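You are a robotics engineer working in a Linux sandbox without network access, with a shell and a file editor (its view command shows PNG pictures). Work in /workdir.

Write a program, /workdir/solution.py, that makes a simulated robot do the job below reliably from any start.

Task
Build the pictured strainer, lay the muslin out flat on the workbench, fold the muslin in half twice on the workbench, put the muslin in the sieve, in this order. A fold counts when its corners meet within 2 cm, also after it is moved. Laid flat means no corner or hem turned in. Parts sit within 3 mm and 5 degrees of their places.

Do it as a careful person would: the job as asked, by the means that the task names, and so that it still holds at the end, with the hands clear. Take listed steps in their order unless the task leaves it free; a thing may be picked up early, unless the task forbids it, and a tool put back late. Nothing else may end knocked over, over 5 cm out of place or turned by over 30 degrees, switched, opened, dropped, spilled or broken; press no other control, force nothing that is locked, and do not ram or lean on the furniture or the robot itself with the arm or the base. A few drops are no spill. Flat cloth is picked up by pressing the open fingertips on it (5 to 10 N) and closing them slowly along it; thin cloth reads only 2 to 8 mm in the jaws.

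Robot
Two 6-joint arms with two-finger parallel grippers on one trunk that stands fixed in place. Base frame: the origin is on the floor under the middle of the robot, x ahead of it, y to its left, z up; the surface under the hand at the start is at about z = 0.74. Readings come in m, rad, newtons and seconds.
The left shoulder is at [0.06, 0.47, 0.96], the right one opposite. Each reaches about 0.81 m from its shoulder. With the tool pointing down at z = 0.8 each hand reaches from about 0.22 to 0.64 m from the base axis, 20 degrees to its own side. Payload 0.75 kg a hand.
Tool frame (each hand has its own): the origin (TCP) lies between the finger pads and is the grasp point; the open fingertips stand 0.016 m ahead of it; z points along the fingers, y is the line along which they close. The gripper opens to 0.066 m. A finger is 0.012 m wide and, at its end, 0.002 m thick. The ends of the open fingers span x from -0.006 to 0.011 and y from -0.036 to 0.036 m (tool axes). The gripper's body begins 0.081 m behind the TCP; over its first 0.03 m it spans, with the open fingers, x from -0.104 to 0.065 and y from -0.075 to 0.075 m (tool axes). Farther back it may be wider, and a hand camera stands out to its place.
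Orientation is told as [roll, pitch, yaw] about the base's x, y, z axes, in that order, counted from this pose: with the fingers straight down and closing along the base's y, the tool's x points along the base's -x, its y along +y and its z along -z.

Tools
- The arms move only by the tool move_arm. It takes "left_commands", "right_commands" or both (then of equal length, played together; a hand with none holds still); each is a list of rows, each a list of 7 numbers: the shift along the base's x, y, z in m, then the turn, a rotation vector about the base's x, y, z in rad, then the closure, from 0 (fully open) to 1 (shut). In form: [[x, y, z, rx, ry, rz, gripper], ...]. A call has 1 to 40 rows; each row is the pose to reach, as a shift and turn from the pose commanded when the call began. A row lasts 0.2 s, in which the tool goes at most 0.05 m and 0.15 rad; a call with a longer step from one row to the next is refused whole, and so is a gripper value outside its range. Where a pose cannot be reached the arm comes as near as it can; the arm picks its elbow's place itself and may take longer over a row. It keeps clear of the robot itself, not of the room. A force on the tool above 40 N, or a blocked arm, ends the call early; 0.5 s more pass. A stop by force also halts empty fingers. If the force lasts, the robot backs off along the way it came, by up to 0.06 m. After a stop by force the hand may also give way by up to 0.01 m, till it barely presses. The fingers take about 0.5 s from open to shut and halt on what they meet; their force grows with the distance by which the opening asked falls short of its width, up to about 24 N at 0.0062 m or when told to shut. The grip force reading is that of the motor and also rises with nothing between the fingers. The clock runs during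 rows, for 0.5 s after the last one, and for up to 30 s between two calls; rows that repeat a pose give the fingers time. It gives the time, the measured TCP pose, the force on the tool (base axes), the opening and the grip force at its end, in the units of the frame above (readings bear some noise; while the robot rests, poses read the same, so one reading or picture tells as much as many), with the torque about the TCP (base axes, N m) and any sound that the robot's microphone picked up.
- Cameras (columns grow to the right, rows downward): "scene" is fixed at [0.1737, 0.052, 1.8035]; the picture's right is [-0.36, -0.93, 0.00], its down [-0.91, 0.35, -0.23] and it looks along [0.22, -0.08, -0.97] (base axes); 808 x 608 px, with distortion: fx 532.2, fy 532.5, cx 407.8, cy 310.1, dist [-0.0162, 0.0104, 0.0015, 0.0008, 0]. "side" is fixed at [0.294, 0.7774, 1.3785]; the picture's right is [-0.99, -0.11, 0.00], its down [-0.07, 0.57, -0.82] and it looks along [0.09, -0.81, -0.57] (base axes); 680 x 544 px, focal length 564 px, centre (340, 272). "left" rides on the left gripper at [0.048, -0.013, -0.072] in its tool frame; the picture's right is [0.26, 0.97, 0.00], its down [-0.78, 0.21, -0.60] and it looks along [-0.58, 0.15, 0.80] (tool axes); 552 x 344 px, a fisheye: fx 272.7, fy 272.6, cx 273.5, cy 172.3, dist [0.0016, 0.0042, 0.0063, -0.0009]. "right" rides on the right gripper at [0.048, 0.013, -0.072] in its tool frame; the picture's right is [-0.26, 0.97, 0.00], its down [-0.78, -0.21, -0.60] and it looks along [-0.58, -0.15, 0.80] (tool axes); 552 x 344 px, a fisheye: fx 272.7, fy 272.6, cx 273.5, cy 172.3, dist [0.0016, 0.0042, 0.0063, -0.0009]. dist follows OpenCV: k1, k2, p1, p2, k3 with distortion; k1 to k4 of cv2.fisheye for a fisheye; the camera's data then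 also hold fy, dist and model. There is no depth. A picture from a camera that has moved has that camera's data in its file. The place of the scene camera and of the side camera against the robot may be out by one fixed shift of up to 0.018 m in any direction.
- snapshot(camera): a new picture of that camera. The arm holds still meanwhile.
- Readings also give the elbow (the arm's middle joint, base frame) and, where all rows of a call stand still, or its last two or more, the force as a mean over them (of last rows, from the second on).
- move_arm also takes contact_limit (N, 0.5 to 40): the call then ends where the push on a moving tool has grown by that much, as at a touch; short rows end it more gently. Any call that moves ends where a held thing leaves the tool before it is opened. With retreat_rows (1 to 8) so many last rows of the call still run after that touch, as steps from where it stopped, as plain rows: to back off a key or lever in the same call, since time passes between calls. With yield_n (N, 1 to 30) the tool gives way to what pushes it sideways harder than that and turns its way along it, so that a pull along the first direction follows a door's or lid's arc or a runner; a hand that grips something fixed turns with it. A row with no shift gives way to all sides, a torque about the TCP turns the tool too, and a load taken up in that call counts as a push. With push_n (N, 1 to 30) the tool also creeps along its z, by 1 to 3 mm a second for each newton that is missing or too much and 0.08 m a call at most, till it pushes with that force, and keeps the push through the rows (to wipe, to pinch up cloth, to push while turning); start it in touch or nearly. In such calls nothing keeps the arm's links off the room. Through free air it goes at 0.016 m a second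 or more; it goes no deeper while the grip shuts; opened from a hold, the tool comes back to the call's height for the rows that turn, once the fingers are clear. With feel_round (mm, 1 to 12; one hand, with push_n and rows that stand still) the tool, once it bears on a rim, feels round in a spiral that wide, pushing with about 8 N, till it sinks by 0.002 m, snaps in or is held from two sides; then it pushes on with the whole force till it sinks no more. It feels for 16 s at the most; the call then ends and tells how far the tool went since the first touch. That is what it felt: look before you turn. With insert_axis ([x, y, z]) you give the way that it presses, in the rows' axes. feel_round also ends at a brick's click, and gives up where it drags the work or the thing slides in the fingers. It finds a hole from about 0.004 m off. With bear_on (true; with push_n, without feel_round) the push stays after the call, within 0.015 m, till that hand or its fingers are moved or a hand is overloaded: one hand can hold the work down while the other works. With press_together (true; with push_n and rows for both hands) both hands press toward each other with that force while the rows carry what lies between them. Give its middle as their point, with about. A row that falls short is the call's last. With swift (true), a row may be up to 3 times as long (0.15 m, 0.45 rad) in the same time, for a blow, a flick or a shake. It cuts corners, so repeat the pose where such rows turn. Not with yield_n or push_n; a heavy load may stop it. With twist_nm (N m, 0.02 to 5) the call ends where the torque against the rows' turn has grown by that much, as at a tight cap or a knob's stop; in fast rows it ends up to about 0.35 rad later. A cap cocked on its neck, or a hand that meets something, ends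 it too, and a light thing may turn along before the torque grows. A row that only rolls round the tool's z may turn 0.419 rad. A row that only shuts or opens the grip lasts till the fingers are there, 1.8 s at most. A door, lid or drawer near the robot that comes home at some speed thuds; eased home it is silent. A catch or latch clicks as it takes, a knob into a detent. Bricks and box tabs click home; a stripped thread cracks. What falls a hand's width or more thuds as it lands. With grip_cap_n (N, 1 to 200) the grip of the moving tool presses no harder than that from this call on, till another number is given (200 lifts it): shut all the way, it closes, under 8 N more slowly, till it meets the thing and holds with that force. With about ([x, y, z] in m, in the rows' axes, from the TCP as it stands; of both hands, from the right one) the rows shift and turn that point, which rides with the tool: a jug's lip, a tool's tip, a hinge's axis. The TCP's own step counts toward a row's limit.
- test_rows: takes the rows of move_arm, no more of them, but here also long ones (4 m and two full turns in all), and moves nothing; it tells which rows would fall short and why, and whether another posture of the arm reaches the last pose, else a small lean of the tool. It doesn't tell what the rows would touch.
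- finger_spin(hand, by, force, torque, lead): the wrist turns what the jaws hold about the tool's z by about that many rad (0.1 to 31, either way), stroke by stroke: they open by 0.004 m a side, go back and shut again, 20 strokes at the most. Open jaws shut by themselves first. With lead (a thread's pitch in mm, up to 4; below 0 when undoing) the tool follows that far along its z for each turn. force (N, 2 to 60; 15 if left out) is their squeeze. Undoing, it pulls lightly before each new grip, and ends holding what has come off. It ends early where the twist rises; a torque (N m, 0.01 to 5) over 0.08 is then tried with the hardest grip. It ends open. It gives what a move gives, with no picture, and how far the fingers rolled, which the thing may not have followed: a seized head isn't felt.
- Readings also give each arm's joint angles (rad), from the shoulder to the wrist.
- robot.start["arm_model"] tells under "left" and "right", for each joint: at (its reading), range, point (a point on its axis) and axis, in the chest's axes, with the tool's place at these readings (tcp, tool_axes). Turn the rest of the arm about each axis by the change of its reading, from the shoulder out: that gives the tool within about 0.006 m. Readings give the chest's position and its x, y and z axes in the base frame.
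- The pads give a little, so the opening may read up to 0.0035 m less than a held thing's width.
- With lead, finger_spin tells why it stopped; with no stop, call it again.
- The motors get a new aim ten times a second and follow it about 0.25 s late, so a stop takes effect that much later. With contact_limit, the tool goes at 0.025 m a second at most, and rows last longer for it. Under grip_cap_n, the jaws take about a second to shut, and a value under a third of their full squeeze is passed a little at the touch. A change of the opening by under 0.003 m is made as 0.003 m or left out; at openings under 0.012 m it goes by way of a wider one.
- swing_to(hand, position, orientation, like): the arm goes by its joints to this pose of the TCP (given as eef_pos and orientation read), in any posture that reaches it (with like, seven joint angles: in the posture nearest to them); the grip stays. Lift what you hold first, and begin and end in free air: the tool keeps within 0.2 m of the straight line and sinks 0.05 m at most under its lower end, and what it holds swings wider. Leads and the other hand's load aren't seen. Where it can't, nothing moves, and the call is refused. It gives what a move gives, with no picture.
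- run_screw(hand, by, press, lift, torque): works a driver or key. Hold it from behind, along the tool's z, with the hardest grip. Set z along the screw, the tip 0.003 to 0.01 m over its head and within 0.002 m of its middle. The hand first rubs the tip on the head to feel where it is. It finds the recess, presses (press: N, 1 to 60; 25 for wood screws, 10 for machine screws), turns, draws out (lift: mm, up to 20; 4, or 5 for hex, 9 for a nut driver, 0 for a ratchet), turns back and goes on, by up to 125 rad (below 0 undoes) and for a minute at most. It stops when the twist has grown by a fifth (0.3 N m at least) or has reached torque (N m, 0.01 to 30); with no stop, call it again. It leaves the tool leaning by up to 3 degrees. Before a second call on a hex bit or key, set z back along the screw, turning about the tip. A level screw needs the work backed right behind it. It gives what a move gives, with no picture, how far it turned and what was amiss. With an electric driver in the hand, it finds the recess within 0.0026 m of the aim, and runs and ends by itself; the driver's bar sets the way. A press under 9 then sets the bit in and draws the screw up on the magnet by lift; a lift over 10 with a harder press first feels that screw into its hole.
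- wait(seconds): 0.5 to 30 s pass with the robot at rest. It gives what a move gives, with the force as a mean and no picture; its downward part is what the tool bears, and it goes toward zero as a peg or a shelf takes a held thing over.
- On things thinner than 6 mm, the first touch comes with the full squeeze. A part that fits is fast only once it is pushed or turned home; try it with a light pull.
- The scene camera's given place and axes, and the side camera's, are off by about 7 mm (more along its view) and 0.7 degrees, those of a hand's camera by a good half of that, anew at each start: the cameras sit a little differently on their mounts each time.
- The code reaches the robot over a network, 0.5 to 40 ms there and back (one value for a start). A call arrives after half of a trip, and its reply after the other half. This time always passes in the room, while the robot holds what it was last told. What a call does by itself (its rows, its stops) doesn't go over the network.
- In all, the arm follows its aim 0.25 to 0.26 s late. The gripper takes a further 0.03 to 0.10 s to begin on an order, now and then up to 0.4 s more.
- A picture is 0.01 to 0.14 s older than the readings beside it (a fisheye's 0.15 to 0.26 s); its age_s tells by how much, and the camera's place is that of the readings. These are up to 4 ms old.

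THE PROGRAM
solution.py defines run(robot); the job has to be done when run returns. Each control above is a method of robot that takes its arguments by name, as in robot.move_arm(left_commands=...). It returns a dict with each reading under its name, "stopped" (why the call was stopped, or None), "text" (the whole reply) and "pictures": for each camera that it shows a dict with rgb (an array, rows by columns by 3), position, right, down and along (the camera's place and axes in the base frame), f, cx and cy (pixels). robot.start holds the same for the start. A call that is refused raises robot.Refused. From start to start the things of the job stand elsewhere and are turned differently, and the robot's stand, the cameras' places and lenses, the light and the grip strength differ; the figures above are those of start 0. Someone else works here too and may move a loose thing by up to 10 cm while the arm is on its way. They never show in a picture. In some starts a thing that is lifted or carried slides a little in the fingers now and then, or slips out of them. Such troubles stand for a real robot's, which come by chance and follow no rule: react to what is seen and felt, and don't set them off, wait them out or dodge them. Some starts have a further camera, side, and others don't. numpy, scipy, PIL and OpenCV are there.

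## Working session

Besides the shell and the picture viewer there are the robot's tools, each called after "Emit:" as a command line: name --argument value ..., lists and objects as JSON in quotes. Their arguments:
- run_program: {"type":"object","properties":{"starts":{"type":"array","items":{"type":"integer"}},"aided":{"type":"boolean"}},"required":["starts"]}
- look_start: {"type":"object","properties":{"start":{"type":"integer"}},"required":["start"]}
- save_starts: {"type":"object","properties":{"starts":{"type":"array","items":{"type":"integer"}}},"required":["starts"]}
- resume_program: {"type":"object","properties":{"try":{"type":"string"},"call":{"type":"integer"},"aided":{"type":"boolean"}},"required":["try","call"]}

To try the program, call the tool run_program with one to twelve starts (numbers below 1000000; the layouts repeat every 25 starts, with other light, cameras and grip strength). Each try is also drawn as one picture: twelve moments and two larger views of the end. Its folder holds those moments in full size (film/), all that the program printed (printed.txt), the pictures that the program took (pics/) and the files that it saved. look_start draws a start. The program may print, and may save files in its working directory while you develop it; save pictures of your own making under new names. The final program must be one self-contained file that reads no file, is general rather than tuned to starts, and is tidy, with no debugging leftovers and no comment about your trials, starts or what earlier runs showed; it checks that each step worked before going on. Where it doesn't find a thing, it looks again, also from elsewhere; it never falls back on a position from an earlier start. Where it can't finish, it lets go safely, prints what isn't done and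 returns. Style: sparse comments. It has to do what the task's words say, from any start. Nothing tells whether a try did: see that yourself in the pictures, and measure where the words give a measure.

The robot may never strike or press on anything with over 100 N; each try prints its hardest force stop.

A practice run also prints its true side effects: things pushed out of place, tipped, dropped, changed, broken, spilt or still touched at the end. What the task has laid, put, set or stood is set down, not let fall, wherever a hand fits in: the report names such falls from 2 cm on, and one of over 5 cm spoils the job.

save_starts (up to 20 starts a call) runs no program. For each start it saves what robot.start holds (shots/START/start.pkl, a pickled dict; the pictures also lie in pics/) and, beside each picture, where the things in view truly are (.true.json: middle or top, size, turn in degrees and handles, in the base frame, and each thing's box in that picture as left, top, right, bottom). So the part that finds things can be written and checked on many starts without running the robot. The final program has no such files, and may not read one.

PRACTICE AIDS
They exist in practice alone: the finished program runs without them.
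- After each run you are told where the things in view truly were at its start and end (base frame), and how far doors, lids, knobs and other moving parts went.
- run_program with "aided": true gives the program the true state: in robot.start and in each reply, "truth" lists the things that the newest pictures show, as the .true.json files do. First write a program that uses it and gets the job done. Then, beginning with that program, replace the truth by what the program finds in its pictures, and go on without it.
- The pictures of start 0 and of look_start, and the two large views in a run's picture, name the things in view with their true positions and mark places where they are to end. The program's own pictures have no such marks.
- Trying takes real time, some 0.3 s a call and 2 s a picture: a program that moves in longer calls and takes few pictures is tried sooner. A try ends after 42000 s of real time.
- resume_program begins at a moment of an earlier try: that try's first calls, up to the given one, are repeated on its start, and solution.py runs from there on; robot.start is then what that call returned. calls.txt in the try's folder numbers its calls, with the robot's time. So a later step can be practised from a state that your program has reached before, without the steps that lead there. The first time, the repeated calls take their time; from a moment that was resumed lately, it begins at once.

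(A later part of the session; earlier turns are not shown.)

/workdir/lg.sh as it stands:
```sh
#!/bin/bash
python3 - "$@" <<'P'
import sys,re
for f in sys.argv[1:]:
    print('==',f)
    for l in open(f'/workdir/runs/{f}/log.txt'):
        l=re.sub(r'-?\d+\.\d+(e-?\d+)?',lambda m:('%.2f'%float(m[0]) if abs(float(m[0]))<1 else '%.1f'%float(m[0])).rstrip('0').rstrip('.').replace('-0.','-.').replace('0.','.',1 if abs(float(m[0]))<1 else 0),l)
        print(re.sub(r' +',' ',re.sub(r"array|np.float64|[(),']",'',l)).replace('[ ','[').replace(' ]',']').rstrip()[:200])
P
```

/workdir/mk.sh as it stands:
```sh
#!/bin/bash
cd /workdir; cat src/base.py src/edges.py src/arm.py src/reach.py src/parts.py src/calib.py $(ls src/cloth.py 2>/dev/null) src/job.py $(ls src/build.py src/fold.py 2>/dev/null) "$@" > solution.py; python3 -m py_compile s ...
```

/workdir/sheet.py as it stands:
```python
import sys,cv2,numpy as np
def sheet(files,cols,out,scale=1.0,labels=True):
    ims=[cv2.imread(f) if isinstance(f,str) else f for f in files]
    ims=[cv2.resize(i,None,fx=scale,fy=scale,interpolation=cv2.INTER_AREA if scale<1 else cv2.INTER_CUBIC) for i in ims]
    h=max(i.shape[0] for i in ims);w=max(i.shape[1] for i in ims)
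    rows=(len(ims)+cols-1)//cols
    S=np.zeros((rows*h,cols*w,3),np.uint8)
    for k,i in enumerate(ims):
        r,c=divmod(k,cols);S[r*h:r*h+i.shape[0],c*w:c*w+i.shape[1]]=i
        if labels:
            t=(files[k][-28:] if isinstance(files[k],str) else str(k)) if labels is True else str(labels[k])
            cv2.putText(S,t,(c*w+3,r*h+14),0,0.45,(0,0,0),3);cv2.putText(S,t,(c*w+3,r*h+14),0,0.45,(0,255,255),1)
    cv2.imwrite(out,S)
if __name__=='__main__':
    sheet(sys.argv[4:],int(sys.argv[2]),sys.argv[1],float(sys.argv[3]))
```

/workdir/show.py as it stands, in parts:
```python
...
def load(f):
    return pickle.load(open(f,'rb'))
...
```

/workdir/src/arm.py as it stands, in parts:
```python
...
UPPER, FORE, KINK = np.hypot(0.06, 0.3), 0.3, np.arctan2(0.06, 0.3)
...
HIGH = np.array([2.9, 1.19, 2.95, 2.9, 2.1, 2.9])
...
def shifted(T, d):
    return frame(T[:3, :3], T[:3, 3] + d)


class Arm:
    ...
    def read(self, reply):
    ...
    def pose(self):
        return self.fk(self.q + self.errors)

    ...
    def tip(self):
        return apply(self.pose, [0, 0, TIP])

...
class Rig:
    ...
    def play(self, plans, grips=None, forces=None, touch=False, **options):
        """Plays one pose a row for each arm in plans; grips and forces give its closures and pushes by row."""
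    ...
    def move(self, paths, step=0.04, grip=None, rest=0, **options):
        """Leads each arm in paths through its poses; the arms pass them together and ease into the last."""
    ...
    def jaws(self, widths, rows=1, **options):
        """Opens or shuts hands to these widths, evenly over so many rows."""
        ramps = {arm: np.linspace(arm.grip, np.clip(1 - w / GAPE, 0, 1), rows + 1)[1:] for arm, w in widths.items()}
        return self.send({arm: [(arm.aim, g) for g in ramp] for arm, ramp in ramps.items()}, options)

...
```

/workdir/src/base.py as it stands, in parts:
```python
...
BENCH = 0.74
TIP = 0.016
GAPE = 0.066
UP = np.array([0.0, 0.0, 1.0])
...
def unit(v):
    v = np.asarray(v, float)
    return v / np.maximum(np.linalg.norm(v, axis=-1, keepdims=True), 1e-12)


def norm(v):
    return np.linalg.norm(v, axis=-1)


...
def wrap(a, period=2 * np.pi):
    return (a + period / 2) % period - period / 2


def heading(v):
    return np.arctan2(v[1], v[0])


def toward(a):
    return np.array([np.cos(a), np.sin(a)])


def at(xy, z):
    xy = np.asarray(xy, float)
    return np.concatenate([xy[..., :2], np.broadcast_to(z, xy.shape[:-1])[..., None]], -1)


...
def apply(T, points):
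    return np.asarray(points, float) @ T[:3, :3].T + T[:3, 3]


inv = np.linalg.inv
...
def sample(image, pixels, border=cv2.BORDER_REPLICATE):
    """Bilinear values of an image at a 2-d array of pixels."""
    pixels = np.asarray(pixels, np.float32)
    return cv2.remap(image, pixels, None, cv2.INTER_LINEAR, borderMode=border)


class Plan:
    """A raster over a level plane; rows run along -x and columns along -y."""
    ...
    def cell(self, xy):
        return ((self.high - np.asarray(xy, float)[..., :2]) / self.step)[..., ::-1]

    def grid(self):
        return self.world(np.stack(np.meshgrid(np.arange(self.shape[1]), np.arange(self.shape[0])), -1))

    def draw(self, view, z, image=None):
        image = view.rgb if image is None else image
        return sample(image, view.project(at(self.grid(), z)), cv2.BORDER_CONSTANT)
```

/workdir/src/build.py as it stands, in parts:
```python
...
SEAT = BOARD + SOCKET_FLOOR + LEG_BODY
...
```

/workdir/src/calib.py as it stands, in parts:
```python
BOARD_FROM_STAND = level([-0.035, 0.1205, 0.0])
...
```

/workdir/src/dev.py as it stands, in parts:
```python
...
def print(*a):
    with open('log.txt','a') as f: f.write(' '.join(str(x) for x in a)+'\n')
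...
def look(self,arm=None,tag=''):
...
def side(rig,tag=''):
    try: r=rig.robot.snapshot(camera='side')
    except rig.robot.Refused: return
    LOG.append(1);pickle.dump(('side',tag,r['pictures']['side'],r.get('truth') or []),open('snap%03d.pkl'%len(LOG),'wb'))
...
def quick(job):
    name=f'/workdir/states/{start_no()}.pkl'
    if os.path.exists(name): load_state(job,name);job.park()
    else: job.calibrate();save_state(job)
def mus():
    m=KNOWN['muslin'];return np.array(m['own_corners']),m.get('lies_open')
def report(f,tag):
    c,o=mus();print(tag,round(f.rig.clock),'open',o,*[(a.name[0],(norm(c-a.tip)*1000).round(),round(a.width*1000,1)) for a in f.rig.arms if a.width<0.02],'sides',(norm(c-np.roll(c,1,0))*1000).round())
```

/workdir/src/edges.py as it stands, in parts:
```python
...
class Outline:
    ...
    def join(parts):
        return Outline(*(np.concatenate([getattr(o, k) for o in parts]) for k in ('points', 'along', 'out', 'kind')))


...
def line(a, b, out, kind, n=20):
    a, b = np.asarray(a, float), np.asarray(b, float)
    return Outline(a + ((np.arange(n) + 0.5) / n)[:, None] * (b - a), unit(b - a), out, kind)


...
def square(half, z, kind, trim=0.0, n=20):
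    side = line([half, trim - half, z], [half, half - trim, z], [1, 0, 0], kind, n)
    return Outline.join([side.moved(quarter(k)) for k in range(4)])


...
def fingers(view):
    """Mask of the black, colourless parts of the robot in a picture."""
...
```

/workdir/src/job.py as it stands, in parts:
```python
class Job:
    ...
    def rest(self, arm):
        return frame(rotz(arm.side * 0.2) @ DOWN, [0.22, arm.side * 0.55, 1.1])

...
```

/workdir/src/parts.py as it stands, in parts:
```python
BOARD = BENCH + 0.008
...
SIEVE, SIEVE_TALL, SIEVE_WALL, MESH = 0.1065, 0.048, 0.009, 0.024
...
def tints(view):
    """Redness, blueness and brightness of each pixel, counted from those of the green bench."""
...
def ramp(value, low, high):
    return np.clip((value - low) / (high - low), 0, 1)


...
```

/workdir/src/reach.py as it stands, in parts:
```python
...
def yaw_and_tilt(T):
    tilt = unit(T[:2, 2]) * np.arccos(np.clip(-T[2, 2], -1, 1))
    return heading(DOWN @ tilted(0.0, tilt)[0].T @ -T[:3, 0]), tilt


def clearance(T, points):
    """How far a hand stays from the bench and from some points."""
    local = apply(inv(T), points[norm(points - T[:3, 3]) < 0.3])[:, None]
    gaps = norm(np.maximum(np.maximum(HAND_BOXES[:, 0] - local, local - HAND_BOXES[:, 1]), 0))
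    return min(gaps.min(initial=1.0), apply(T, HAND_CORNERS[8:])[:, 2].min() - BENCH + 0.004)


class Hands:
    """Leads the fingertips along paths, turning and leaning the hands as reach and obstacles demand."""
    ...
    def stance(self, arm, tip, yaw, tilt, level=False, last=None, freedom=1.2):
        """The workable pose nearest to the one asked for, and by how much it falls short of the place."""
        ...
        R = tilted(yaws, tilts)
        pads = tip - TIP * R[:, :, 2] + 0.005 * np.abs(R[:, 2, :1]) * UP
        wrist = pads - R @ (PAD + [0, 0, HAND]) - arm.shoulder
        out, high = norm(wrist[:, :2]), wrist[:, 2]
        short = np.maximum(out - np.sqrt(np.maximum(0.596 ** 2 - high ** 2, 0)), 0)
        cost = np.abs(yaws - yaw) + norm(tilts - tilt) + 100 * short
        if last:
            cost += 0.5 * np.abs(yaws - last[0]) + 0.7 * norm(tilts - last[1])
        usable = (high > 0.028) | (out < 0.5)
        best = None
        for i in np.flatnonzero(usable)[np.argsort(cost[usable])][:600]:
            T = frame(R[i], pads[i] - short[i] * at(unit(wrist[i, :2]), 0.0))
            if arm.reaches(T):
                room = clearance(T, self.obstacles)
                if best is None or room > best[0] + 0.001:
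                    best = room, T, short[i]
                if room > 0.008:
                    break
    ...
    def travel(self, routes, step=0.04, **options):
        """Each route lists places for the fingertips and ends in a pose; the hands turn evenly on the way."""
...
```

```bash
cd /workdir && cat > src/cloth.py <<'E'


SIDE = 0.26


def cross(a, b):
    return a[..., 0] * b[..., 1] - a[..., 1] * b[..., 0]


def creamy(view):
    """How much each pixel looks like the muslin rather than the bench, the wood or the robot."""
    a, b, light = tints(view).transpose(2, 0, 1)
    return ramp(a, 0.04, 0.18) * ramp(a - 0.5 * b, 0.44, 0.36) * ramp(light - 3 * b, -1.1, -0.7)


class Corner:
    """A point of a silhouette with the direction into the cloth, the angle the line turns by, and how true a corner it looks."""

    def __init__(self, p, inward, turn=np.pi / 2, trueness=1.0):
        self.p, self.inward, self.turn, self.trueness = p, inward, turn, trueness


class Patch:
    """The muslin's silhouette on the bench, as a closed line of evenly spaced points."""

    STEP = 0.001

    def __init__(self, plan, mask):
        self.plan, self.mask = plan, mask
        self.area = mask.sum() * plan.step ** 2
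        rim = max(cv2.findContours(mask.astype(np.uint8), cv2.RETR_EXTERNAL, cv2.CHAIN_APPROX_NONE)[0], key=len)[:, 0]
        rim = ndimage.gaussian_filter1d(plan.world(rim), 1.5, axis=0, mode='wrap')
        rim = np.vstack([rim, rim[:1]])
        run = np.r_[0, np.cumsum(norm(np.diff(rim, axis=0)))]
        marks = np.arange(0, run[-1], self.STEP)
        self.rim = np.stack([np.interp(marks, run, rim[:, k]) for k in (0, 1)], -1)
        if cross(self.rim, np.roll(self.rim, -1, 0)).sum() < 0:
            self.rim = self.rim[::-1]
        self.middle = plan.world(np.argwhere(mask).mean(0)[::-1])

    def corners(self, span=0.02, least=0.55):
        n = int(span / self.STEP)
        back, ahead = np.roll(self.rim, n, 0) - self.rim, np.roll(self.rim, -n, 0) - self.rim
        turn = np.arctan2(cross(-back, ahead), np.sum(-back * ahead, -1))
        found = []
        for i in np.flatnonzero((turn == ndimage.maximum_filter1d(turn, 2 * n - 5, mode='wrap')) & (turn > least)):
            inward = unit(unit(back[i]) + unit(ahead[i]))
            near = self.rim[(i + np.arange(-45, 46)) % len(self.rim)] - self.rim[i]
            wedge = np.abs(near @ inward - np.abs(cross(near, inward))) / np.sqrt(2)
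            found.append(Corner(self.rim[i], inward, turn[i], float(np.exp(-wedge.mean() / 0.005))))
        return found

    def box(self):
        """Corners of the least rectangle round the silhouette, anticlockwise."""
        points = cv2.boxPoints(cv2.minAreaRect(np.float32(self.rim * 1000))).astype(float) / 1000
        return points if cross(points[1] - points[0], points[2] - points[1]) > 0 else points[::-1]
E
cat > src/fold.py <<'E'


INSET = 0.008


class Folder:
    def __init__(self, job):
        self.job, self.rig = job, job.rig
        self.left, self.right = job.rig.arms
        self.bench = job.board @ inv(BOARD_FROM_STAND)
        self.yaw = heading(self.bench[:, 0])
        self.ahead, self.leftward = self.bench[:2, 0], self.bench[:2, 1]
        self.plan = Plan(self.bench[:2, 3] + [-0.34, -0.66], self.bench[:2, 3] + [0.28, -0.02], 0.001)
        self.near, self.far, self.edge, self.end = -0.232, 0.17, -0.12, -0.55
        u, w = self.local(self.plan.grid()).transpose(2, 0, 1)
        self.zone = (u > self.near) & (u < self.far) & (w < self.edge) & (w > self.end)
        self.hands = Hands(self.rig, self.obstacles())
        self.side = SIDE
        self.home = self.choose_home()

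    def world(self, uw):
        return apply(self.bench, at(uw, 0.0))[..., :2]

    def local(self, xy):
        return apply(inv(self.bench), at(xy, 0.0))[..., :2]

    def obstacles(self):
        tall = SEAT - BOARD + SIEVE_TALL
        strainer = [square(SIEVE, z, STEP, n=16).points for z in (tall, tall - 0.024, tall - 0.048, 0.02)]
        strainer += [[[a * 0.1, b * 0.1, z] for a in (-1, 1) for b in (-1, 1) for z in np.arange(0.03, 0.11, 0.015)]]
        around = [line([self.near, self.end, 0.045], [self.far, self.end, 0.045], UP, STEP, 30).points,
                  line([-0.18, -0.06, 0.012], [-0.18, 0.18, 0.012], UP, STEP, 16).points]
        around += [line([self.far + 0.02 + 0.3 * z, self.end, z], [self.far + 0.02 + 0.3 * z, 0.1, z], UP, STEP, 40).points for z in (0.05, 0.12, 0.19, 0.26)]
        trunk = line([0.16, -0.7, 0.83], [0.16, 0.3, 0.83], UP, STEP, 60).points
        return np.vstack([apply(self.job.stand, np.vstack(strainer)), apply(self.bench, np.vstack(around)), trunk])

    def choose_home(self):
        """Where the muslin's near left corner is to lie, so that both hands get to their places."""
        u, w = np.meshgrid(np.arange(self.near + 0.018, -0.16, 0.004), np.arange(self.end + self.side + 0.06, self.edge - 0.022, 0.004))
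        A = self.world(np.stack([u, w], -1).reshape(-1, 2))
        needs = ((self.left, 0, 0.72), (self.left, self.side * self.ahead, 0.8), (self.left, -0.5 * self.side * self.leftward, 0.775),
                 (self.right, self.side * self.ahead, 0.7))
        spare = np.min([reach - norm(A + d - arm.shoulder[:2]) for arm, d, reach in needs], 0)
        return A[np.argmax(np.minimum(spare, 0.01) - 0.1 * norm(A - self.world([-0.19, -0.19])))]

    def see(self, tag=''):
        view = self.rig.look(None, tag)
        mask = (self.plan.draw(view, BENCH + 0.003, creamy(view)) > 0.5) & self.zone
        mask = cv2.morphologyEx(mask.astype(np.uint8), cv2.MORPH_OPEN, np.ones((3, 3), np.uint8))
        labels, n = ndimage.label(mask)
        if n == 0:
            return None
        return Patch(self.plan, ndimage.binary_fill_holes(labels == 1 + np.argmax(np.bincount(labels.ravel())[1:])))

    def see_corner(self, arm, corner):
        """The corner as the hand's camera shows it from close above, or None."""
        view, plan = self.rig.look(arm, 'above'), Plan(corner.p - 0.06, corner.p + 0.06, 0.0005)
        blind = plan.draw(view, BENCH + 0.002, 1 - fingers(view)) == 0
        mask = (plan.draw(view, BENCH + 0.002, creamy(view)) > 0.5) & ~blind
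        labels, n = ndimage.label(cv2.morphologyEx(mask.astype(np.uint8), cv2.MORPH_OPEN, np.ones((3, 3), np.uint8)))
        if n == 0:
            return None
        patch = Patch(plan, labels == 1 + np.argmax(np.bincount(labels.ravel())[1:]))
        room = ndimage.distance_transform_edt(~blind) * plan.step
        found = [c for c in patch.corners(0.012, 0.4) if norm(c.p - corner.p) < 0.02 and c.inward @ corner.inward > 0.5
                 and sample(room.astype(np.float32), plan.cell(c.p)[None, None])[0, 0] > 0.002]
        best = min(found, key=lambda c: norm(c.p - corner.p) - 0.01 * c.turn, default=None)
        return best and Corner(best.p, unit(best.inward + corner.inward), corner.turn, corner.trueness)

    def posture(self, arm, xy, height, closing=None, level=False):
        """A pose with the fingertips over a place, closing along a direction if it can, and leaning away from the other hand."""
        bearing = arm.bearing(xy)
        yaw = bearing if closing is None else bearing + wrap(heading(closing) - np.pi / 2 - bearing + 0.5 * arm.side, np.pi) - 0.5 * arm.side
        tilt = 0.45 * toward(yaw) * (toward(yaw) @ unit(toward(bearing) - arm.side * self.leftward) > 0)
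        return self.hands.stance(arm, at(xy, BENCH + height), yaw, tilt, level)[0]

    def grasp(self, arm, corner, closing, depth):
        """Pose for pinching a corner with the outer finger just off it, and the closing line's direction into the cloth."""
        n = corner.inward
        closing = toward(arm.bearing(corner.p) + np.pi / 2) if closing is None else closing
        closing = toward(heading(n) + np.clip(wrap(heading(closing) - heading(n), np.pi), -0.8, 0.8))
        T = self.posture(arm, corner.p + 0.013 * n, 0, closing, True)
        e = T[:2, 1] * np.sign(T[:2, 1] @ n + 1e-9)
        share = min(e @ n / 0.7, 1)
        p = corner.p + (0.017 - 0.008 * share + depth) * n + 0.006 * share * e
        return shifted(T, at(p - apply(T, [0, 0, TIP])[:2], 0.0)), share * e

    def pinch(self, corners, closing=None, depth=0.0, follow=1.0):
        """Pinches a corner with each hand; gives the hands that hold cloth."""
        rig, gap = self.rig, 0.034 + 1.5 * depth
        grasps = {arm: self.grasp(arm, c, closing, depth) for arm, c in corners.items()}
        over = {arm: shifted(T, 0.035 * UP - 0.025 * at(T[:2, 2], 0.0)) for arm, (T, _) in grasps.items()}
        self.hands.travel({arm: ([at(arm.tip, max(arm.tip[2], BENCH + 0.06)), at(T[:2, 3], BENCH + 0.08)], T) for arm, T in over.items()}, 0.048, grip=0.0)
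        for arm, corner in corners.items():
            seen = self.see_corner(arm, corner)
            print('   corner', arm.name, seen and (seen.p - corner.p) * 1000, round(corner.turn, 2), round(corner.trueness, 2), 'ang', round(np.degrees(np.arccos(min(abs(grasps[arm][0][:2, 1] @ corner.inward), 1)))))
            grasps[arm] = self.grasp(arm, seen or corner, closing, depth)
        rig.move({arm: [shifted(T, 0.02 * UP), shifted(T, 0.004 * UP)] for arm, (T, _) in grasps.items()}, 0.02, grip=1 - gap / GAPE)
        push = np.r_[0, 0.5, np.ones(9), 0.3][:, None] * -7.0 * UP
        shut = np.r_[0, 0, 0, np.linspace(0, 1, 7)[1:], 1, 1, 1]
        rig.play({arm: [shifted(T, at(follow * s * gap / 2 * e, 0.0)) for s in shut] for arm, (T, e) in grasps.items()},
                 {arm: 1 - (1 - shut) * gap / GAPE for arm in grasps}, {arm: push for arm in grasps})
        if any(arm.grip < 1 for arm in grasps):
            rig.jaws({arm: 0 for arm in grasps}, 2)
        print('   pinch', [(arm.name, round(arm.width * 1000, 1), (arm.p - T[:3, 3]) * 1000) for arm, (T, _) in grasps.items()])
        for arm in grasps: rig.look(arm, 'pinched')
        return [arm for arm in grasps if arm.width > 0.0008]

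    def take(self, corners, closing=None, depth=0.0):
        for more in (0.0, 0.004, 0.009):
            held = self.pinch(corners, closing, depth + more, 1.0 if more == 0 else 0.3)
            corners = {arm: c for arm, c in corners.items() if arm not in held}
            if not corners:
                return True
            self.let_go(*corners)
        return False

    def let_go(self, *arms):
        self.rig.jaws({arm: 0.018 for arm in arms}, 2)
        self.rig.move({arm: [shifted(arm.pose, 0.012 * UP), shifted(arm.pose, 0.06 * UP - 0.03 * at(arm.pose[:2, 2], 0.0))] for arm in arms}, 0.025)

    def withdraw(self, *arms):
        spots = {self.left: self.world([-0.27, 0.02]), self.right: self.world([-0.17, -0.6])}
        self.hands.travel({arm: ([at(arm.tip, max(arm.tip[2], BENCH + 0.1))], self.posture(arm, spots[arm], 0.24)) for arm in arms}, 0.048)

    def lead(self, starts, way, track, closing, step=0.04, **options):
        """Leads each hand along a track of distances from its start along a way, and heights."""
        routes = {}
        for arm, p in starts.items():
            places = [at(p + d * way, BENCH + h) for d, h in track]
            routes[arm] = places[:-1], self.posture(arm, places[-1][:2], track[-1][1], closing)
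        return self.hands.travel(routes, step, **options)

    def hoist(self, places, height, closing):
        """Lifts the held cloth to hang over some places, and lets it come to rest."""
        routes = {arm: ([at(arm.tip, BENCH + 0.03), at(0.7 * arm.tip[:2] + 0.3 * p, BENCH + 0.75 * height)], self.posture(arm, p, height, closing))
                  for arm, p in places.items()}
        self.hands.travel(routes, 0.035, rest=3)
        return all(arm.width > 0.0008 for arm in places)

    def lay(self, ends, way, length, drag=0.03):
        """Draws hanging cloth out on the bench along a way, until the hands are at their ends."""
        if not self.hoist({arm: p - (length + drag) * way for arm, p in ends.items()}, length + 0.025, way):
            return False
        self.see('hang');side(self.rig);report(self, 'hang')
        self.lead(ends, way, [(-length - drag + 0.01, length + 0.003), (-length + 0.015, length - 0.025), (-0.3 * length, 0.33 * length),
                              (-0.02, 0.015), (0, 0.004)], way, 0.03)
        return all(arm.width > 0.0008 for arm in ends)

    def drape(self, ends, way, length, thickness):
        """Lays the lower half of hanging cloth from the ends along a way, and the upper half back on it."""
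        if not self.hoist({arm: p - 0.005 * way for arm, p in ends.items()}, length + 0.02, way):
            return False
        self.see('hang');side(self.rig);report(self, 'hang')
        half = length / 2
        self.lead(ends, way, [(0.0, length), (0.025, length - 0.02), (half + 0.008, half - 0.004)], way, 0.025)
        self.see('half');side(self.rig);report(self, 'half')
        print('     hem', (mus()[0][:, :2] - ends[self.left]) @ np.array([way, way[::-1] * [1, -1]]).T * 1000)
        self.lead(ends, way, [(0.6 * half, 0.65 * half), (0.02, 0.022), (INSET, thickness + 0.003)], way, 0.025)
        return all(arm.width > 0.0008 for arm in ends)

    def box_corners(self, patch):
        """Corners of a folded or flat cloth: near left, near right, far right, far left."""
        box = patch.box()
        box = np.roll(box, -np.argmax(box @ (self.leftward - self.ahead)), 0)
        out = []
        for k, p in enumerate(box):
            inward = unit(unit(box[k - 1] - p) + unit(box[(k + 1) % 4] - p))
            out.append(Corner(patch.rim[np.argmin(patch.rim @ inward)], inward))
        return out, box

    def flatness(self, patch):
        corners, box = self.box_corners(patch)
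        sides = norm(box - np.roll(box, 1, 0))
        return patch.area / self.side ** 2, sides[:2], norm(box - [c.p for c in corners])

    def bring_home(self, corner):
        """Lays the cloth out from a corner at the left hand's place."""
        way = -toward(self.yaw - 0.9)
        if self.take({self.right: corner}):
            self.lay({self.right: self.home}, way, 1.38 * self.side, 0.02)
        self.let_go(self.right)
        self.withdraw(self.right)

    def spread(self, first, second):
        span = max(self.side - 2 * INSET, min(norm(first.p - second.p) - 0.025, 1.3 * self.side))
        if self.take({self.left: first, self.right: second}):
            self.lay({self.left: self.home, self.right: self.home - span * self.leftward}, -self.ahead, self.side - 0.01)
        report(self, 'laid')
        self.let_go(self.left, self.right)
        self.withdraw(self.left, self.right)
E
cat > src/exp10.py <<'E'

def run(robot):
    job=Job(robot);rig=job.rig
    quick(job)
    f=Folder(job);L,R=rig.arms
    print('home',f.local(f.home))
    patch=f.see('start')
    f.bring_home(max(patch.corners(),key=lambda c:c.trueness+0.2*c.turn+3*norm(c.p-patch.middle)))
    last=None
    for it in range(5):
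        patch=f.see('state');report(f,'state')
        area,sides,gaps=f.flatness(patch);print('  flat',area,sides,gaps*1000)
        if area>0.92 and gaps.max()<0.016: break
        cs=patch.corners()
        A=min(cs,key=lambda c:norm(c.p-f.home))
        if area>0.8: A,B=f.box_corners(patch)[0][:2]
        else:
            B=max(cs,key=lambda c:-abs(norm(c.p-A.p)-0.26)/0.04+1.5*c.trueness+0.3*min(c.turn,1.5)-(0 if last is None else 2*(norm(c.p-last)<0.05)))
        f.spread(A,B)
        last=f.home-0.25*f.leftward
    else: return
    print('FLAT AT',rig.clock)
    (A,B,C,D),box=f.box_corners(patch)
    if not f.take({L:A,R:D},f.leftward): return
    f.drape({L:f.home+INSET*f.ahead,R:f.home+(f.side-INSET)*f.ahead},-f.leftward,f.side-0.01,0.002)
    f.let_go(L,R);f.withdraw(L,R)
    patch=f.see('fold1');report(f,'fold1');print('  flat',f.flatness(patch))
    (A,B,C,D),box=f.box_corners(patch)
    if not f.take({L:A,R:B},f.ahead,0.005): return
    w=norm(box[0]-box[1])
    f.drape({L:f.home-INSET*f.leftward,R:f.home-(w-INSET)*f.leftward},f.ahead,f.side-0.014,0.005)
    f.let_go(L,R);f.withdraw(L,R)
    patch=f.see('fold2');report(f,'fold2');print('  flat',f.flatness(patch))
E
./mk.sh src/dev.py src/exp10.py; cat > t18.py <<'E'
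from devlib import *
exec(open('src/build.py').read());exec(open('src/fold.py').read())
import time
class Fake:
    def __init__(s,n): s.start=pickle.load(open(f'shots/{n}/start.pkl','rb'))
def mk(n):
    job=Job(Fake(n));d=pickle.load(open(f'states/{n}.pkl','rb'))
    for a in job.rig.arms: a.errors,a.mount,a.nominal=d['arms'][a.name]
    job.rig.scene_pose,job.stand,job.board=d['scene'],d['stand'],d['board']
    return Folder(job)
if __name__=='__main__':
  for n in (0,1,2,3,9,16,20):
    f=mk(n);H=f.home;L,R=f.rig.arms;t=time.time();out=[]
    for arm,p,h,cl,lv in ((L,H,0,f.ahead,True),(L,H,0,f.leftward,True),(L,H+.28*f.ahead,.275,f.ahead,False),(L,H+.17*f.ahead,.17,f.ahead,False),(L,H+.13*f.ahead,.12,f.ahead,False),(L,H-.13*f.leftward,.12,f.leftward,False),
                      (R,H+.26*f.ahead,0,f.leftward,True),(R,H-.25*f.leftward,0,f.ahead,True),(R,H-.12*f.leftward,0,f.ahead,True)):
        T=f.posture(arm,p,h,cl,lv);y,tl=yaw_and_tilt(T)
        out.append('%d/%d s%d c%d'%(np.degrees(y-f.yaw),np.degrees(norm(tl)),1000*norm(apply(T,[0,0,TIP])[:2]-p),1000*clearance(T,f.hands.obstacles)))
    print(n,f.local(H).round(3),' | '.join(out),round(time.time()-t,2))
E
python3 t18.py
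```

```text
Traceback (most recent call last):
  File "/workdir/t18.py", line 16, in <module>
    T=f.posture(arm,p,h,cl,lv);y,tl=yaw_and_tilt(T)
  File "<string>", line 75, in posture
  File "<string>", line 65, in stance
show.Failure: a place is out of reach
```

```bash
cd /workdir && python3 - <<'E'
s=open('/workdir/src/reach.py').read()
s=s.replace("""        usable = (high > 0.028) | (out < 0.5)
""","""        usable = np.arctan2(out - short, high) - np.arccos(np.minimum(np.hypot(out - short, high) / (UPPER + FORE), 1)) < HIGH[1] + KINK
""")
open('/workdir/src/reach.py','w').write(s)
s=open('t18.py').read()
s=s.replace("        T=f.posture(arm,p,h,cl,lv);y","        try: T=f.posture(arm,p,h,cl,lv)\n        except Failure: out.append('FAIL');continue\n        y")
open('t18.py','w').write(s)
E
python3 t18.py
```

```text
0 [-0.194 -0.158] -89/25 s0 c12 | -111/20 s0 c7 | -89/69 s0 c79 | -89/42 s0 c19 | -89/69 s0 c6 | 174/51 s0 c37 | 34/34 s0 c8 | 90/25 s0 c38 | 90/25 s0 c38 0.13
1 [-0.214 -0.142] -89/25 s0 c22 | 162/34 s0 c8 | -89/88 s24 c48 | -89/51 s10 c7 | -112/56 s0 c7 | 180/60 s0 c37 | 34/48 s0 c8 | 90/25 s0 c38 | 90/25 s0 c38 0.16
2 [-0.214 -0.23 ] -89/25 s0 c38 | 0/25 s0 c38 | -89/46 s0 c117 | -89/25 s0 c54 | -89/25 s0 c25 | 174/14 s0 c107 | 11/45 s0 c13 | 90/14 s0 c8 | 90/25 s0 c38 0.01
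3 [-0.214 -0.142] -89/25 s0 c22 | 157/31 s0 c10 | -89/88 s7 c44 | -89/51 s0 c8 | -124/51 s0 c6 | -179/60 s0 c54 | 51/45 s0 c12 | 90/25 s0 c38 | 90/25 s0 c38 0.11
9 [-0.214 -0.142] -89/25 s0 c14 | -116/25 s0 c8 | -89/79 s0 c60 | -89/42 s0 c12 | -101/51 s0 c6 | 174/56 s0 c32 | 34/48 s0 c8 | 118/22 s0 c8 | 107/25 s0 c10 0.16
16 [-0.21  -0.206] -89/25 s0 c35 | -179/0 s0 c26 | -89/42 s0 c119 | -89/25 s0 c45 | -89/21 s0 c9 | -179/19 s0 c88 | 5/42 s0 c18 | 90/17 s0 c8 | 90/25 s0 c38 0.01
20 [-0.19 -0.19] -89/25 s0 c15 | 0/25 s0 c33 | -89/51 s0 c103 | -89/25 s0 c45 | -89/14 s0 c10 | 180/14 s0 c105 | 11/34 s0 c16 | 90/25 s0 c10 | 90/25 s0 c38 0.01
```

```bash
cd /workdir && python3 - <<'E'
s=open('/workdir/src/fold.py').read()
a=s.index("        bearing = arm.bearing(xy)\n        yaw = bearing if closing");b=s.index("        return self.hands.stance(arm, at(xy")
s=s[:a]+"""        bearing = arm.bearing(xy)
        facing = heading(toward(bearing) - 0.5 * arm.side * self.leftward)
        yaw = bearing if closing is None else facing + wrap(heading(closing) - np.pi / 2 - facing, np.pi)
        tilt = 0.45 * toward(yaw)
"""+s[b:]
open('/workdir/src/fold.py','w').write(s)
E
python3 t18.py; ./mk.sh src/dev.py src/exp10.py
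```

```text
0 [-0.194 -0.158] -89/25 s0 c12 | -17/28 s0 c16 | -89/69 s0 c79 | -89/42 s0 c19 | -89/69 s0 c6 | 0/56 s0 c47 | 34/34 s0 c8 | 90/25 s0 c38 | 90/25 s0 c38 0.14
1 [-0.214 -0.142] -89/25 s0 c22 | -17/34 s0 c32 | -89/88 s24 c48 | -89/51 s10 c7 | -112/56 s0 c7 | 0/60 s0 c68 | 34/48 s0 c8 | 90/25 s0 c38 | 90/25 s0 c38 0.18
2 [-0.214 -0.23 ] -89/25 s0 c38 | 0/25 s0 c38 | -89/46 s0 c117 | -89/25 s0 c54 | -89/25 s0 c25 | 0/30 s0 c83 | 11/45 s0 c13 | 90/14 s0 c8 | 90/25 s0 c38 0.01
3 [-0.214 -0.142] -89/25 s0 c22 | -22/34 s0 c32 | -89/88 s7 c44 | -89/51 s0 c8 | -124/51 s0 c6 | 0/60 s0 c55 | 51/45 s0 c12 | 90/25 s0 c38 | 90/25 s0 c38 0.12
9 [-0.214 -0.142] -89/25 s0 c14 | 63/25 s0 c8 | -89/79 s0 c60 | -89/42 s0 c12 | -101/51 s0 c6 | 0/56 s0 c28 | 34/48 s0 c8 | 118/22 s0 c8 | 107/25 s0 c10 0.19
16 [-0.21  -0.206] -89/25 s0 c35 | 0/25 s0 c26 | -89/42 s0 c119 | -89/25 s0 c45 | -89/21 s0 c9 | 0/28 s0 c79 | 5/42 s0 c18 | 90/17 s0 c8 | 90/25 s0 c38 0.01
20 [-0.19 -0.19] -89/25 s0 c15 | 0/25 s0 c33 | -89/51 s0 c103 | -89/25 s0 c45 | -89/14 s0 c10 | 0/28 s0 c78 | 11/34 s0 c16 | 90/25 s0 c10 | 90/25 s0 c38 0.01
```

Emit:
run_program --starts '[2,5,11,20]' --aided true

```text
start 2: the program ran to its end; ended at 145 s after 87 calls; force stops 0; side effects: none; picture: runs/016_start2/film.png
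truly, at the start (base frame, m): bamboo leg middle [0.392, 0.387, 0.81], turned 87.0 degrees; bamboo leg middle [0.389, 0.327, 0.81], turned 87.0 degrees; bamboo leg middle [0.385, 0.267, 0.81], turned 87.0 degrees; bamboo leg middle [0.382, 0.207, 0.81], turned 87.0 degrees; sieve middle [0.557, 0.467, 0.772], turned -93.0 degrees; muslin middle [0.46, -0.065, 0.761], its own corners [[0.55, -0.058, 0.748], [0.495, -0.015, 0.741], [0.384, -0.01, 0.741], [0.458, -0.168, 0.741]], 22% lying open; workbench top [0.637, -0.043, 0.74], turned 87.0 degrees; sieve top [0.557, 0.467, 0.772], turned 87.0 degrees; parts board middle [0.515, 0.35, 0.75], turned -93.0 degrees; drip stand middle [0.543, 0.228, 0.771], turned -93.0 degrees; basket middle [0.397, -0.4, 0.765], turned -93.0 degrees
truly, at the end (base frame, m): bamboo leg middle [0.392, 0.387, 0.81], turned 87.0 degrees; bamboo leg middle [0.389, 0.327, 0.81], turned 87.0 degrees; bamboo leg middle [0.385, 0.267, 0.81], turned 87.0 degrees; bamboo leg middle [0.382, 0.207, 0.81], turned 87.0 degrees; sieve middle [0.557, 0.467, 0.772], turned -93.0 degrees; muslin middle [0.347, -0.14, 0.745], its own corners [[0.492, -0.231, 0.741], [0.321, -0.209, 0.758], [0.298, 0.025, 0.744], [0.319, -0.195, 0.754]], 40% lying open; workbench top [0.637, -0.043, 0.74], turned 87.0 degrees; sieve top [0.557, 0.467, 0.772], turned 87.0 degrees; basket middle [0.421, -0.426, 0.765], turned -78.0 degrees; steel platter middle [0.572, -0.41, 0.752], turned -93.0 degrees; parts board middle [0.515, 0.35, 0.75], turned -93.0 degrees; drip stand middle [0.543, 0.228, 0.771], turned -93.0 degrees; yellow key middle [0.416, -0.666, 0.773], slid to -0.0 (shut 0.0, open 0.002); small balance middle [0.496, -0.621, 0.772], turned -93.0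 degrees
truly, parts that move: yellow key slides from 0 (shut) to 2 (open) mm: -0 at the start, -0 to -0 on the way, -0 at the end

start 5: the program ran to its end; ended at 144 s after 98 calls; force stops 4, the hardest at 52 N; side effects: none; picture: runs/016_start5/film.png
truly, at the start (base frame, m): bamboo leg middle [0.338, 0.324, 0.81], turned 89.0 degrees; bamboo leg middle [0.336, 0.264, 0.81], turned 89.0 degrees; bamboo leg middle [0.335, 0.204, 0.81], turned 89.0 degrees; bamboo leg middle [0.334, 0.144, 0.81], turned 89.0 degrees; sieve middle [0.551, 0.4, 0.772], turned 178.0 degrees; muslin middle [0.461, -0.12, 0.76], its own corners [[0.552, -0.113, 0.741], [0.5, -0.052, 0.741], [0.399, -0.062, 0.741], [0.477, -0.2, 0.741]], 21% lying open; workbench top [0.599, -0.096, 0.74], turned 89.0 degrees; sieve top [0.551, 0.4, 0.772], turned -2.0 degrees; drip stand middle [0.495, 0.171, 0.771], turned -91.0 degrees; parts board middle [0.462, 0.292, 0.75], turned -91.0 degrees; basket middle [0.374, -0.462, 0.765], turned -91.0 degrees
truly, at the end (base frame, m): bamboo leg middle [0.413, 0.249, 0.81], turned 106.0 degrees; bamboo leg middle [0.429, 0.191, 0.81], turned 106.0 degrees; bamboo leg middle [0.453, 0.147, 0.81], turned 108.0 degrees; bamboo leg middle [0.523, 0.096, 0.764], turned 47.0 degrees; sieve middle [0.595, 0.383, 0.772], turned -166.0 degrees; muslin middle [0.606, -0.103, 0.751], its own corners [[0.63, -0.265, 0.752], [0.634, -0.105, 0.741], [0.62, 0.07, 0.761], [0.552, -0.082, 0.75]], 36% lying open; workbench top [0.599, -0.096, 0.74], turned 89.0 degrees; sieve top [0.595, 0.383, 0.772], turned 14.0 degrees; basket middle [0.374, -0.462, 0.765], turned -91.0 degrees; steel platter middle [0.549, -0.465, 0.752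], turned -91.0 degrees; yellow key middle [0.403, -0.727, 0.773], slid to -0.0 (shut 0.0, open 0.002); small balance middle [0.482, -0.679, 0.772], turned -91.0 degrees; parts board middle [0.542, 0.254, 0.75], turned -74.0 degrees
truly, parts that move: yellow key slides from 0 (shut) to 2 (open) mm: -0 at the start, -0 to -0 on the way, -0 at the end

start 11: the program crashed; ended at 85 s after 54 calls; force stops 0; side effects: none; picture: runs/016_start11/film.png
truly, at the start (base frame, m): bamboo leg middle [0.335, 0.333, 0.81], turned 91.0 degrees; bamboo leg middle [0.336, 0.273, 0.81], turned 91.0 degrees; bamboo leg middle [0.337, 0.213, 0.81], turned 91.0 degrees; bamboo leg middle [0.338, 0.153, 0.81], turned 91.0 degrees; sieve middle [0.553, 0.444, 0.772], turned -10.0 degrees; muslin middle [0.397, -0.078, 0.762], its own corners [[0.46, -0.142, 0.754], [0.461, -0.054, 0.74], [0.344, 0.004, 0.742], [0.377, -0.147, 0.741]], 23% lying open; workbench top [0.61, -0.078, 0.74], turned 91.0 degrees; sieve top [0.553, 0.444, 0.772], turned 170.0 degrees; drip stand middle [0.497, 0.186, 0.771], turned -89.0 degrees; parts board middle [0.46, 0.305, 0.75], turned -89.0 degrees; basket middle [0.396, -0.451, 0.765], turned -89.0 degrees
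truly, at the end (base frame, m): bamboo leg middle [0.335, 0.333, 0.81], turned 91.0 degrees; bamboo leg middle [0.336, 0.273, 0.81], turned 91.0 degrees; bamboo leg middle [0.337, 0.213, 0.81], turned 91.0 degrees; bamboo leg middle [0.338, 0.153, 0.81], turned 91.0 degrees; sieve middle [0.553, 0.444, 0.772], turned -10.0 degrees; muslin middle [0.531, -0.271, 0.753], its own corners [[0.546, -0.369, 0.75], [0.557, -0.162, 0.744], [0.518, -0.189, 0.764], [0.551, -0.266, 0.763]], 33% lying open; workbench top [0.61, -0.078, 0.74], turned 91.0 degrees; sieve top [0.553, 0.444, 0.772], turned 170.0 degrees; basket middle [0.396, -0.451, 0.765], turned -89.0 degrees; steel platter middle [0.571, -0.448, 0.752], turned -89.0 degrees; parts board middle [0.46, 0.305, 0.75], turned -89.0 degrees; drip stand middle [0.497, 0.186, 0.771], turned -89.0 degrees; yellow key middle [0.433, -0.715, 0.773], slid to -0.0 (shut 0.0, open 0.002); small balance middle [0.511, -0.664, 0.772], turned -89.0 degrees
truly, parts that move: yellow key slides from 0 (shut) to 2 (open) mm: -0 at the start, -0 to -0 on the way, -0 at the end
Traceback (most recent call last):
  File "solution.py", line 1545, in run
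    f.spread(A,B)
    ~~~~~~~~^^^^^
  File "solution.py", line 1453, in spread
    if self.take({self.left: first, self.right: second}):
       ~~~~~~~~~^^^^^^^^^^^^^^^^^^^^^^^^^^^^^^^^^^^^^^^^
  File "solution.py", line 1377, in take
    held = self.pinch(corners, closing, depth + more, 1.0 if more == 0 else 0.3)
  File "solution.py", line 1357, in pinch
    grasps = {arm: self.grasp(arm, c, closing, depth) for arm, c in corners.items()}
                   ~~~~~~~~~~^^^^^^^^^^^^^^^^^^^^^^^^
  File "solution.py", line 1348, in grasp
    T = self.posture(arm, corner.p + 0.013 * n, 0, closing, True)
  File "solution.py", line 1341, in posture
    return self.hands.stance(arm, at(xy, BENCH + height), yaw, tilt, level)[0]
           ~~~~~~~~~~~~~~~~~^^^^^^^^^^^^^^^^^^^^^^^^^^^^^^^^^^^^^^^^^^^^^^^
  File "solution.py", line 664, in stance
    raise Failure('a place is out of reach')
<run_path>.Failure: a place is out of reach

start 20: the program ran to its end; ended at 193 s after 122 calls; force stops 2, the hardest at 48 N; side effects: none; picture: runs/016_start20/film.png
truly, at the start (base frame, m): bamboo leg middle [0.342, 0.341, 0.81], turned 88.0 degrees; bamboo leg middle [0.34, 0.281, 0.81], turned 88.0 degrees; bamboo leg middle [0.337, 0.221, 0.81], turned 88.0 degrees; bamboo leg middle [0.335, 0.161, 0.81], turned 88.0 degrees; sieve middle [0.52, 0.44, 0.772], turned -18.0 degrees; muslin middle [0.433, -0.11, 0.761], its own corners [[0.531, -0.112, 0.741], [0.467, -0.068, 0.741], [0.349, -0.044, 0.741], [0.49, -0.167, 0.743]], 24% lying open; workbench top [0.594, -0.085, 0.74], turned 88.0 degrees; sieve top [0.52, 0.44, 0.772], turned 162.0 degrees; parts board middle [0.466, 0.306, 0.75], turned -92.0 degrees; drip stand middle [0.496, 0.184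, 0.771], turned -92.0 degrees; leaflet middle [0.779, 0.148, 0.873], turned -98.0 degrees
truly, at the end (base frame, m): bamboo leg middle [0.351, 0.348, 0.81], turned 89.0 degrees; bamboo leg middle [0.349, 0.288, 0.81], turned 89.0 degrees; bamboo leg middle [0.348, 0.228, 0.81], turned 89.0 degrees; bamboo leg middle [0.362, 0.106, 0.763], turned 13.0 degrees; sieve middle [0.527, 0.449, 0.772], turned -17.0 degrees; muslin middle [0.382, -0.114, 0.742], its own corners [[0.496, 0.037, 0.742], [0.53, -0.236, 0.747], [0.264, -0.248, 0.741], [0.26, -0.003, 0.753]], 94% lying open; workbench top [0.594, -0.085, 0.74], turned 88.0 degrees; sieve top [0.527, 0.449, 0.772], turned 163.0 degrees; basket middle [0.36, -0.445, 0.765], turned -92.0 degrees; steel platter middle [0.535, -0.453, 0.752], turned -92.0 degrees; parts board middle [0.475, 0.315, 0.75], turned -92.0 degrees; drip stand middle [0.507, 0.194, 0.771], turned -91.0 degrees; yellow key middle [0.383, -0.712, 0.773], slid to -0.0 (shut 0.0, open 0.002); small balance middle [0.463, -0.665, 0.772], turned -92.0 degrees
truly, parts that move: yellow key slides from 0 (shut) to 2 (open) mm: -0 at the start, -0 to -0 on the way, -0 at the end
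```

```bash
cd /workdir; ./lg.sh 016_start2 016_start20 016_start11 | cut -c1-150; python3 show.py 8 196 start,state,hang runs/016_start2 runs/016_start20 runs/016_start11 runs/016_start5
```

```text
== 016_start2
home [-.21 -.23]
 corner right [-2.8 .09] 2 .43 ang 4
 pinch [right 8.1 [11.7 -6.3 2.1]]
hang 17 open .11 r [346. 252. 35. 211.] 8.1 sides [155. 110. 257. 208.]
state 28 open .41 r [278. 364. 435. 305.] 17.5 sides [121. 151. 245. 206.]
 flat .44 [.15 .33] [38.2 22.6 75.5 93.7]
 corner left [15.4 -1.6] 1.2 .55 ang 46
 corner right [8 1.9] 1.1 .5 ang 46
 pinch [left 3 [-5.6 -13.8 3.3] right 1.9 [-10.1 9.1 2.4]]
hang 41 open .12 l [329. 240. 30. 205.] 2.2 r [187. 44. 249. 290.] 1.9 sides [255. 143. 258. 191.]
laid 45 open .12 l [408. 437. 385. 286.] 2.2 r [296. 361. 461. 355.] 2.4 sides [255. 143. 258. 191.]
state 51 open .7 l [618. 550. 339. 428.] 18.4 r [286. 268. 461. 457.] 18.1 sides [264. 133. 261. 161.]
 flat .77 [.19 .29] [9.4 7 4.6 24.8]
 corner left [-2.6 -8.4] 1.2 .44 ang 46
 corner right [-.31 -2.7] 1.5 .82 ang 16
 pinch [left 8.4 [16.5 -.36 2.5] right 1.6 [-3.7 11.8 .81]]
hang 62 open .18 l [313. 222. 19. 198.] 8.1 r [2. 232. 313. 243.] 1.6 sides [244. 233. 217. 188.]
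laid 66 open .18 l [498. 293. 392. 333.] 8.1 r [381. 296. 493. 357.] 1.6 sides [244. 233. 217. 188.]
state 73 open .44 l [603. 493. 362. 493.] 17.8 r [236. 337. 437. 364.] 18.1 sides [236. 191. 162. 175.]
 flat .48 [.16 .33] [8.6 5.5 111.6 111]
 corner left None 1.7 .55 ang 46
 corner right [5.8 3] .56 .11 ang 22
 pinch [left 1.9 [-3.6 -9.5 1.5] right 5.7 [-7.2 12.4 2]]
 STOP 83 stopped in row 4 right hand: the held thing left the tool; the commanded pose is now the measured one
laid 83 open .41 l [312. 191. 44. 207.] 2.2 r [181. 85. 194. 96.] 0 sides [228. 195. 160. 179.]
state 89 open .45 l [592. 492. 329. 493.] 18.1 r [247. 344. 438. 367.] 18.1 sides [235. 195. 207. 225.]
 flat .5 [.17 .33] [17.8 3.2 102.2 102.5]
 corner left None .77 .22 ang 45
 corner right [10.3 -12.4] 1.7 .48 ang 6
 pinch [left 5.7 [11.3 4.7 3.2] right 2.2 [-10.1 11.1 .43]]
hang 104 open .29 l [269. 235. 28. 210.] 1.6 r [7. 224. 298. 233.] 2.2 sides [236. 227. 254. 229.]
laid 107 open .29 l [481. 331. 387. 385.] 1.6 r [396. 321. 490. 398.] 2.2 sides [236. 227. 254. 229.]
state 114 open .47 l [582. 496. 321. 495.] 17.5 r [242. 347. 465. 369.] 18.1 sides [232. 199. 230. 239.]
 flat .51 [.17 .33] [6 1.4 110.2 120.5]
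 corner left None 1.9 .39 ang 46
 corner right [10.9 6.4] .77 .15 ang 43
 pinch [left 1.9 [13.2 -4.5 2.7] right 1.9 [-8.3 10 2.6]]
hang 126 open .16 l [310. 220. 10. 217.] 1.6 r [206. 26. 245. 33.] 1.9 sides [193. 192. 230. 227.]
laid 130 open .16 l [371. 452. 389. 456.] 1.6 r [277. 387. 458. 393.] 1.9 sides [193. 192. 230. 227.]
== 016_start20
home [-.19 -.19]
 corner right [3.1 .11] 1.6 .85 ang 46
 pinch [right 2.8 [-5 14.8 2.2]]
hang 16 open .15 r [128. 254. 241. 72.] 2.5 sides [79. 130. 110. 225.]
state 31 open .44 r [528. 321. 406. 537.] 18.4 sides [84. 248. 144. 155.]
 flat .48 [.16 .28] [33 64.9 32 32.6]
 corner left [3.3 -9.1] 1 .33 ang 46
 corner right [8.3 3.5] 1.6 .83 ang 10
 pinch [left 2.3 [13.6 .36 3.7] right 1.8 [-6.7 12.4 2.2]]
hang 44 open .21 l [135. 273. 247. 90.] 2.1 r [234. 28. 249. 286.] 1.8 sides [100. 260. 268. 194.]
laid 48 open .21 l [352. 473. 295. 320.] 2.1 r [401. 390. 297. 420.] 1.8 sides [100. 260. 268. 194.]
state 55 open .6 l [413. 536. 510. 302.] 17.9 r [441. 275. 405. 539.] 18.4 sides [154. 257. 256. 267.]
 flat .66 [.25 .27] [162.2 13.4 3.1 10.8]
 corner left None 1.2 .5 ang 42
 corner right [2.9 .53] 1.5 .84 ang 44
 pinch [left 0 [-28.3 -3.7 10.4] right 2.3 [-12.8 13.1 2.7]]
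 STOP 67.5 stopped in row 5 left hand: the force on the tool passed its limit at 48 N the readings are from after the stop; the commanded pose is now 
 corner left [-7.7 -15] 1.2 .5 ang 42
 pinch [left .9 [-8.8 2.2 3.5]]
hang 73 open .53 l [153. 306. 225. 49.] .9 r [83. 232. 16. 232.] 2.3 sides [154. 248. 230. 235.]
laid 75 open .53 l [181. 303. 254. 76.] .9 r [35. 235. 64. 188.] 2.3 sides [154. 248. 230. 235.]
 STOP 84.5 stopped in row 3 left hand: the force on the tool passed its limit at 46 N the readings are from after the stop; the commanded pose is now 
state 84 open .56 l [158. 304. 238. 56.] 17.7 r [95. 316. 99. 221.] 18.4 sides [152. 255. 224. 239.]
 flat .35 [.15 .28] [21.8 .96 98.8 66.1]
 corner left None 2.1 .32 ang 46
 corner right None 1.4 .43 ang 45
 pinch [left 1.6 [14.4 -4.2 3.6] right 0 [-16.9 9.9 9.9]]
 corner right None 1.4 .43 ang 45
 pinch [right 0 [-12.1 5.3 10.9]]
 corner right None 1.4 .43 ang 45
 pinch [right 0 [-12.7 8.9 11.4]]
laid 112 open .57 l [143. 300. 241. 45.] 1.6 r [134. 201. 156. 196.] 17.9 sides [153. 258. 232. 255.]
state 119 open .59 l [393. 538. 469. 288.] 17.9 r [469. 299. 420. 552.] 17.9 sides [152. 258. 232. 254.]
 flat .65 [.2 .34] [35.2 5.1 102.5 120.3]
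 corner left [16.5 10] .85 .26 ang 46
 corner right [7.4 -8.4] .94 .25 ang 46
 pinch [left 2.3 [-7.5 -14.2 3.6] right 2.1 [-17.2 17.7 6.5]]
hang 131 open .06 l [247. 342. 228. 13.] 2.3 r [355. 267. 13. 225.] 2.1 sides [235. 255. 258. 233.]
laid 135 open .06 l [281. 404. 459. 376.] 2.3 r [374. 328. 389. 436.] 2.1 sides [235. 255. 258. 233.]
state 142 open .95 l [409. 593. 521. 308.] 17.7 r [547. 379. 313. 473.] 17.9 sides [248. 275. 266. 249.]
 flat 1.1 [.28 .28] [22.8 15 3.2 9.4]
 corner left [7.5 .59] 1.6 1 ang 46
 corner right [-1.5 2.6] 1.6 1 ang 46
 pinch [left 1.6 [14.2 -5.1 4.1] right 0 [2.1 -3.2 16]]
 corner right [-1.3 1.5] 1.6 1 ang 46
 pinch [right 0 [-8.2 -4.3 16.9]]
 corner right [.45 1.1] 1.6 1 ang 46
 pinch [right 0 [-7.6 -4.2 15.2]]
laid 182 open .92 l [204. 328. 244. 16.] 1.6 r [381. 274. 106. 269.] 17.9 sides [219. 275. 266. 245.]
== 016_start11
home [-.19 -.2]
 corner right [.79 4] 1.5 .64 ang 22
 pinch [right 0 [12.8 -6.2 -.83]]
 corner right [9.3 3] 1.5 .64 ang 22
 pinch [right 4.9 [5.2 -1.6 -.37]]
hang 28 open .11 r [336. 236. 8. 208.] 1.7 sides [137. 144. 239. 213.]
state 39 open .45 r [262. 385. 480. 314.] 18.4 sides [131. 208. 220. 238.]
 flat .51 [.16 .36] [30.9 19 117.8 111.2]
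 corner left [2.1 -2.1] 1.5 .66 ang 46
 corner right None .95 .25 ang 14
 pinch [left 2.2 [12.3 -4.8 .75] right 1.7 [-5 10.6 -.52]]
hang 53 open .13 l [338. 224. 21. 211.] 2.2 r [187. 40. 251. 303.] 1.8 sides [267. 166. 235. 222.]
laid 57 open .13 l [422. 445. 387. 263.] 2.2 r [313. 386. 460. 341.] 1.9 sides [267. 166. 235. 222.]
state 62 open .69 l [612. 491. 310. 436.] 18.1 r [295. 310. 477. 481.] 18.5 sides [273. 154. 221. 222.]
 flat .79 [.24 .28] [4.4 62.8 6.6 19.6]
 corner left [14.4 -3.2] 1.9 .42 ang 46
 corner right [-2.8 -.8] 1.1 .42 ang 46
 pinch [left 8.6 [-4.6 -11.7 .89] right 1.8 [-15.6 1.7 -.73]]
hang 77 open .1 l [334. 193. 26. 216.] 3.4 r [237. 290. 247. 8.] 1.8 sides [239. 237. 192. 239.]
 STOP 79 stopped in row 5 left hand: the held thing left the tool; the commanded pose is now the measured one
laid 79 open .1 l [294. 105. 104. 250.] 0 r [168. 256. 282. 111.] 1.8 sides [239. 237. 192. 239.]
state 85 open .33 l [696. 548. 536. 612.] 18 r [317. 412. 363. 341.] 17.6 sides [104. 207. 51. 84.]
 flat .36 [.16 .2] [42.6 47.8 .85 26.2]
```

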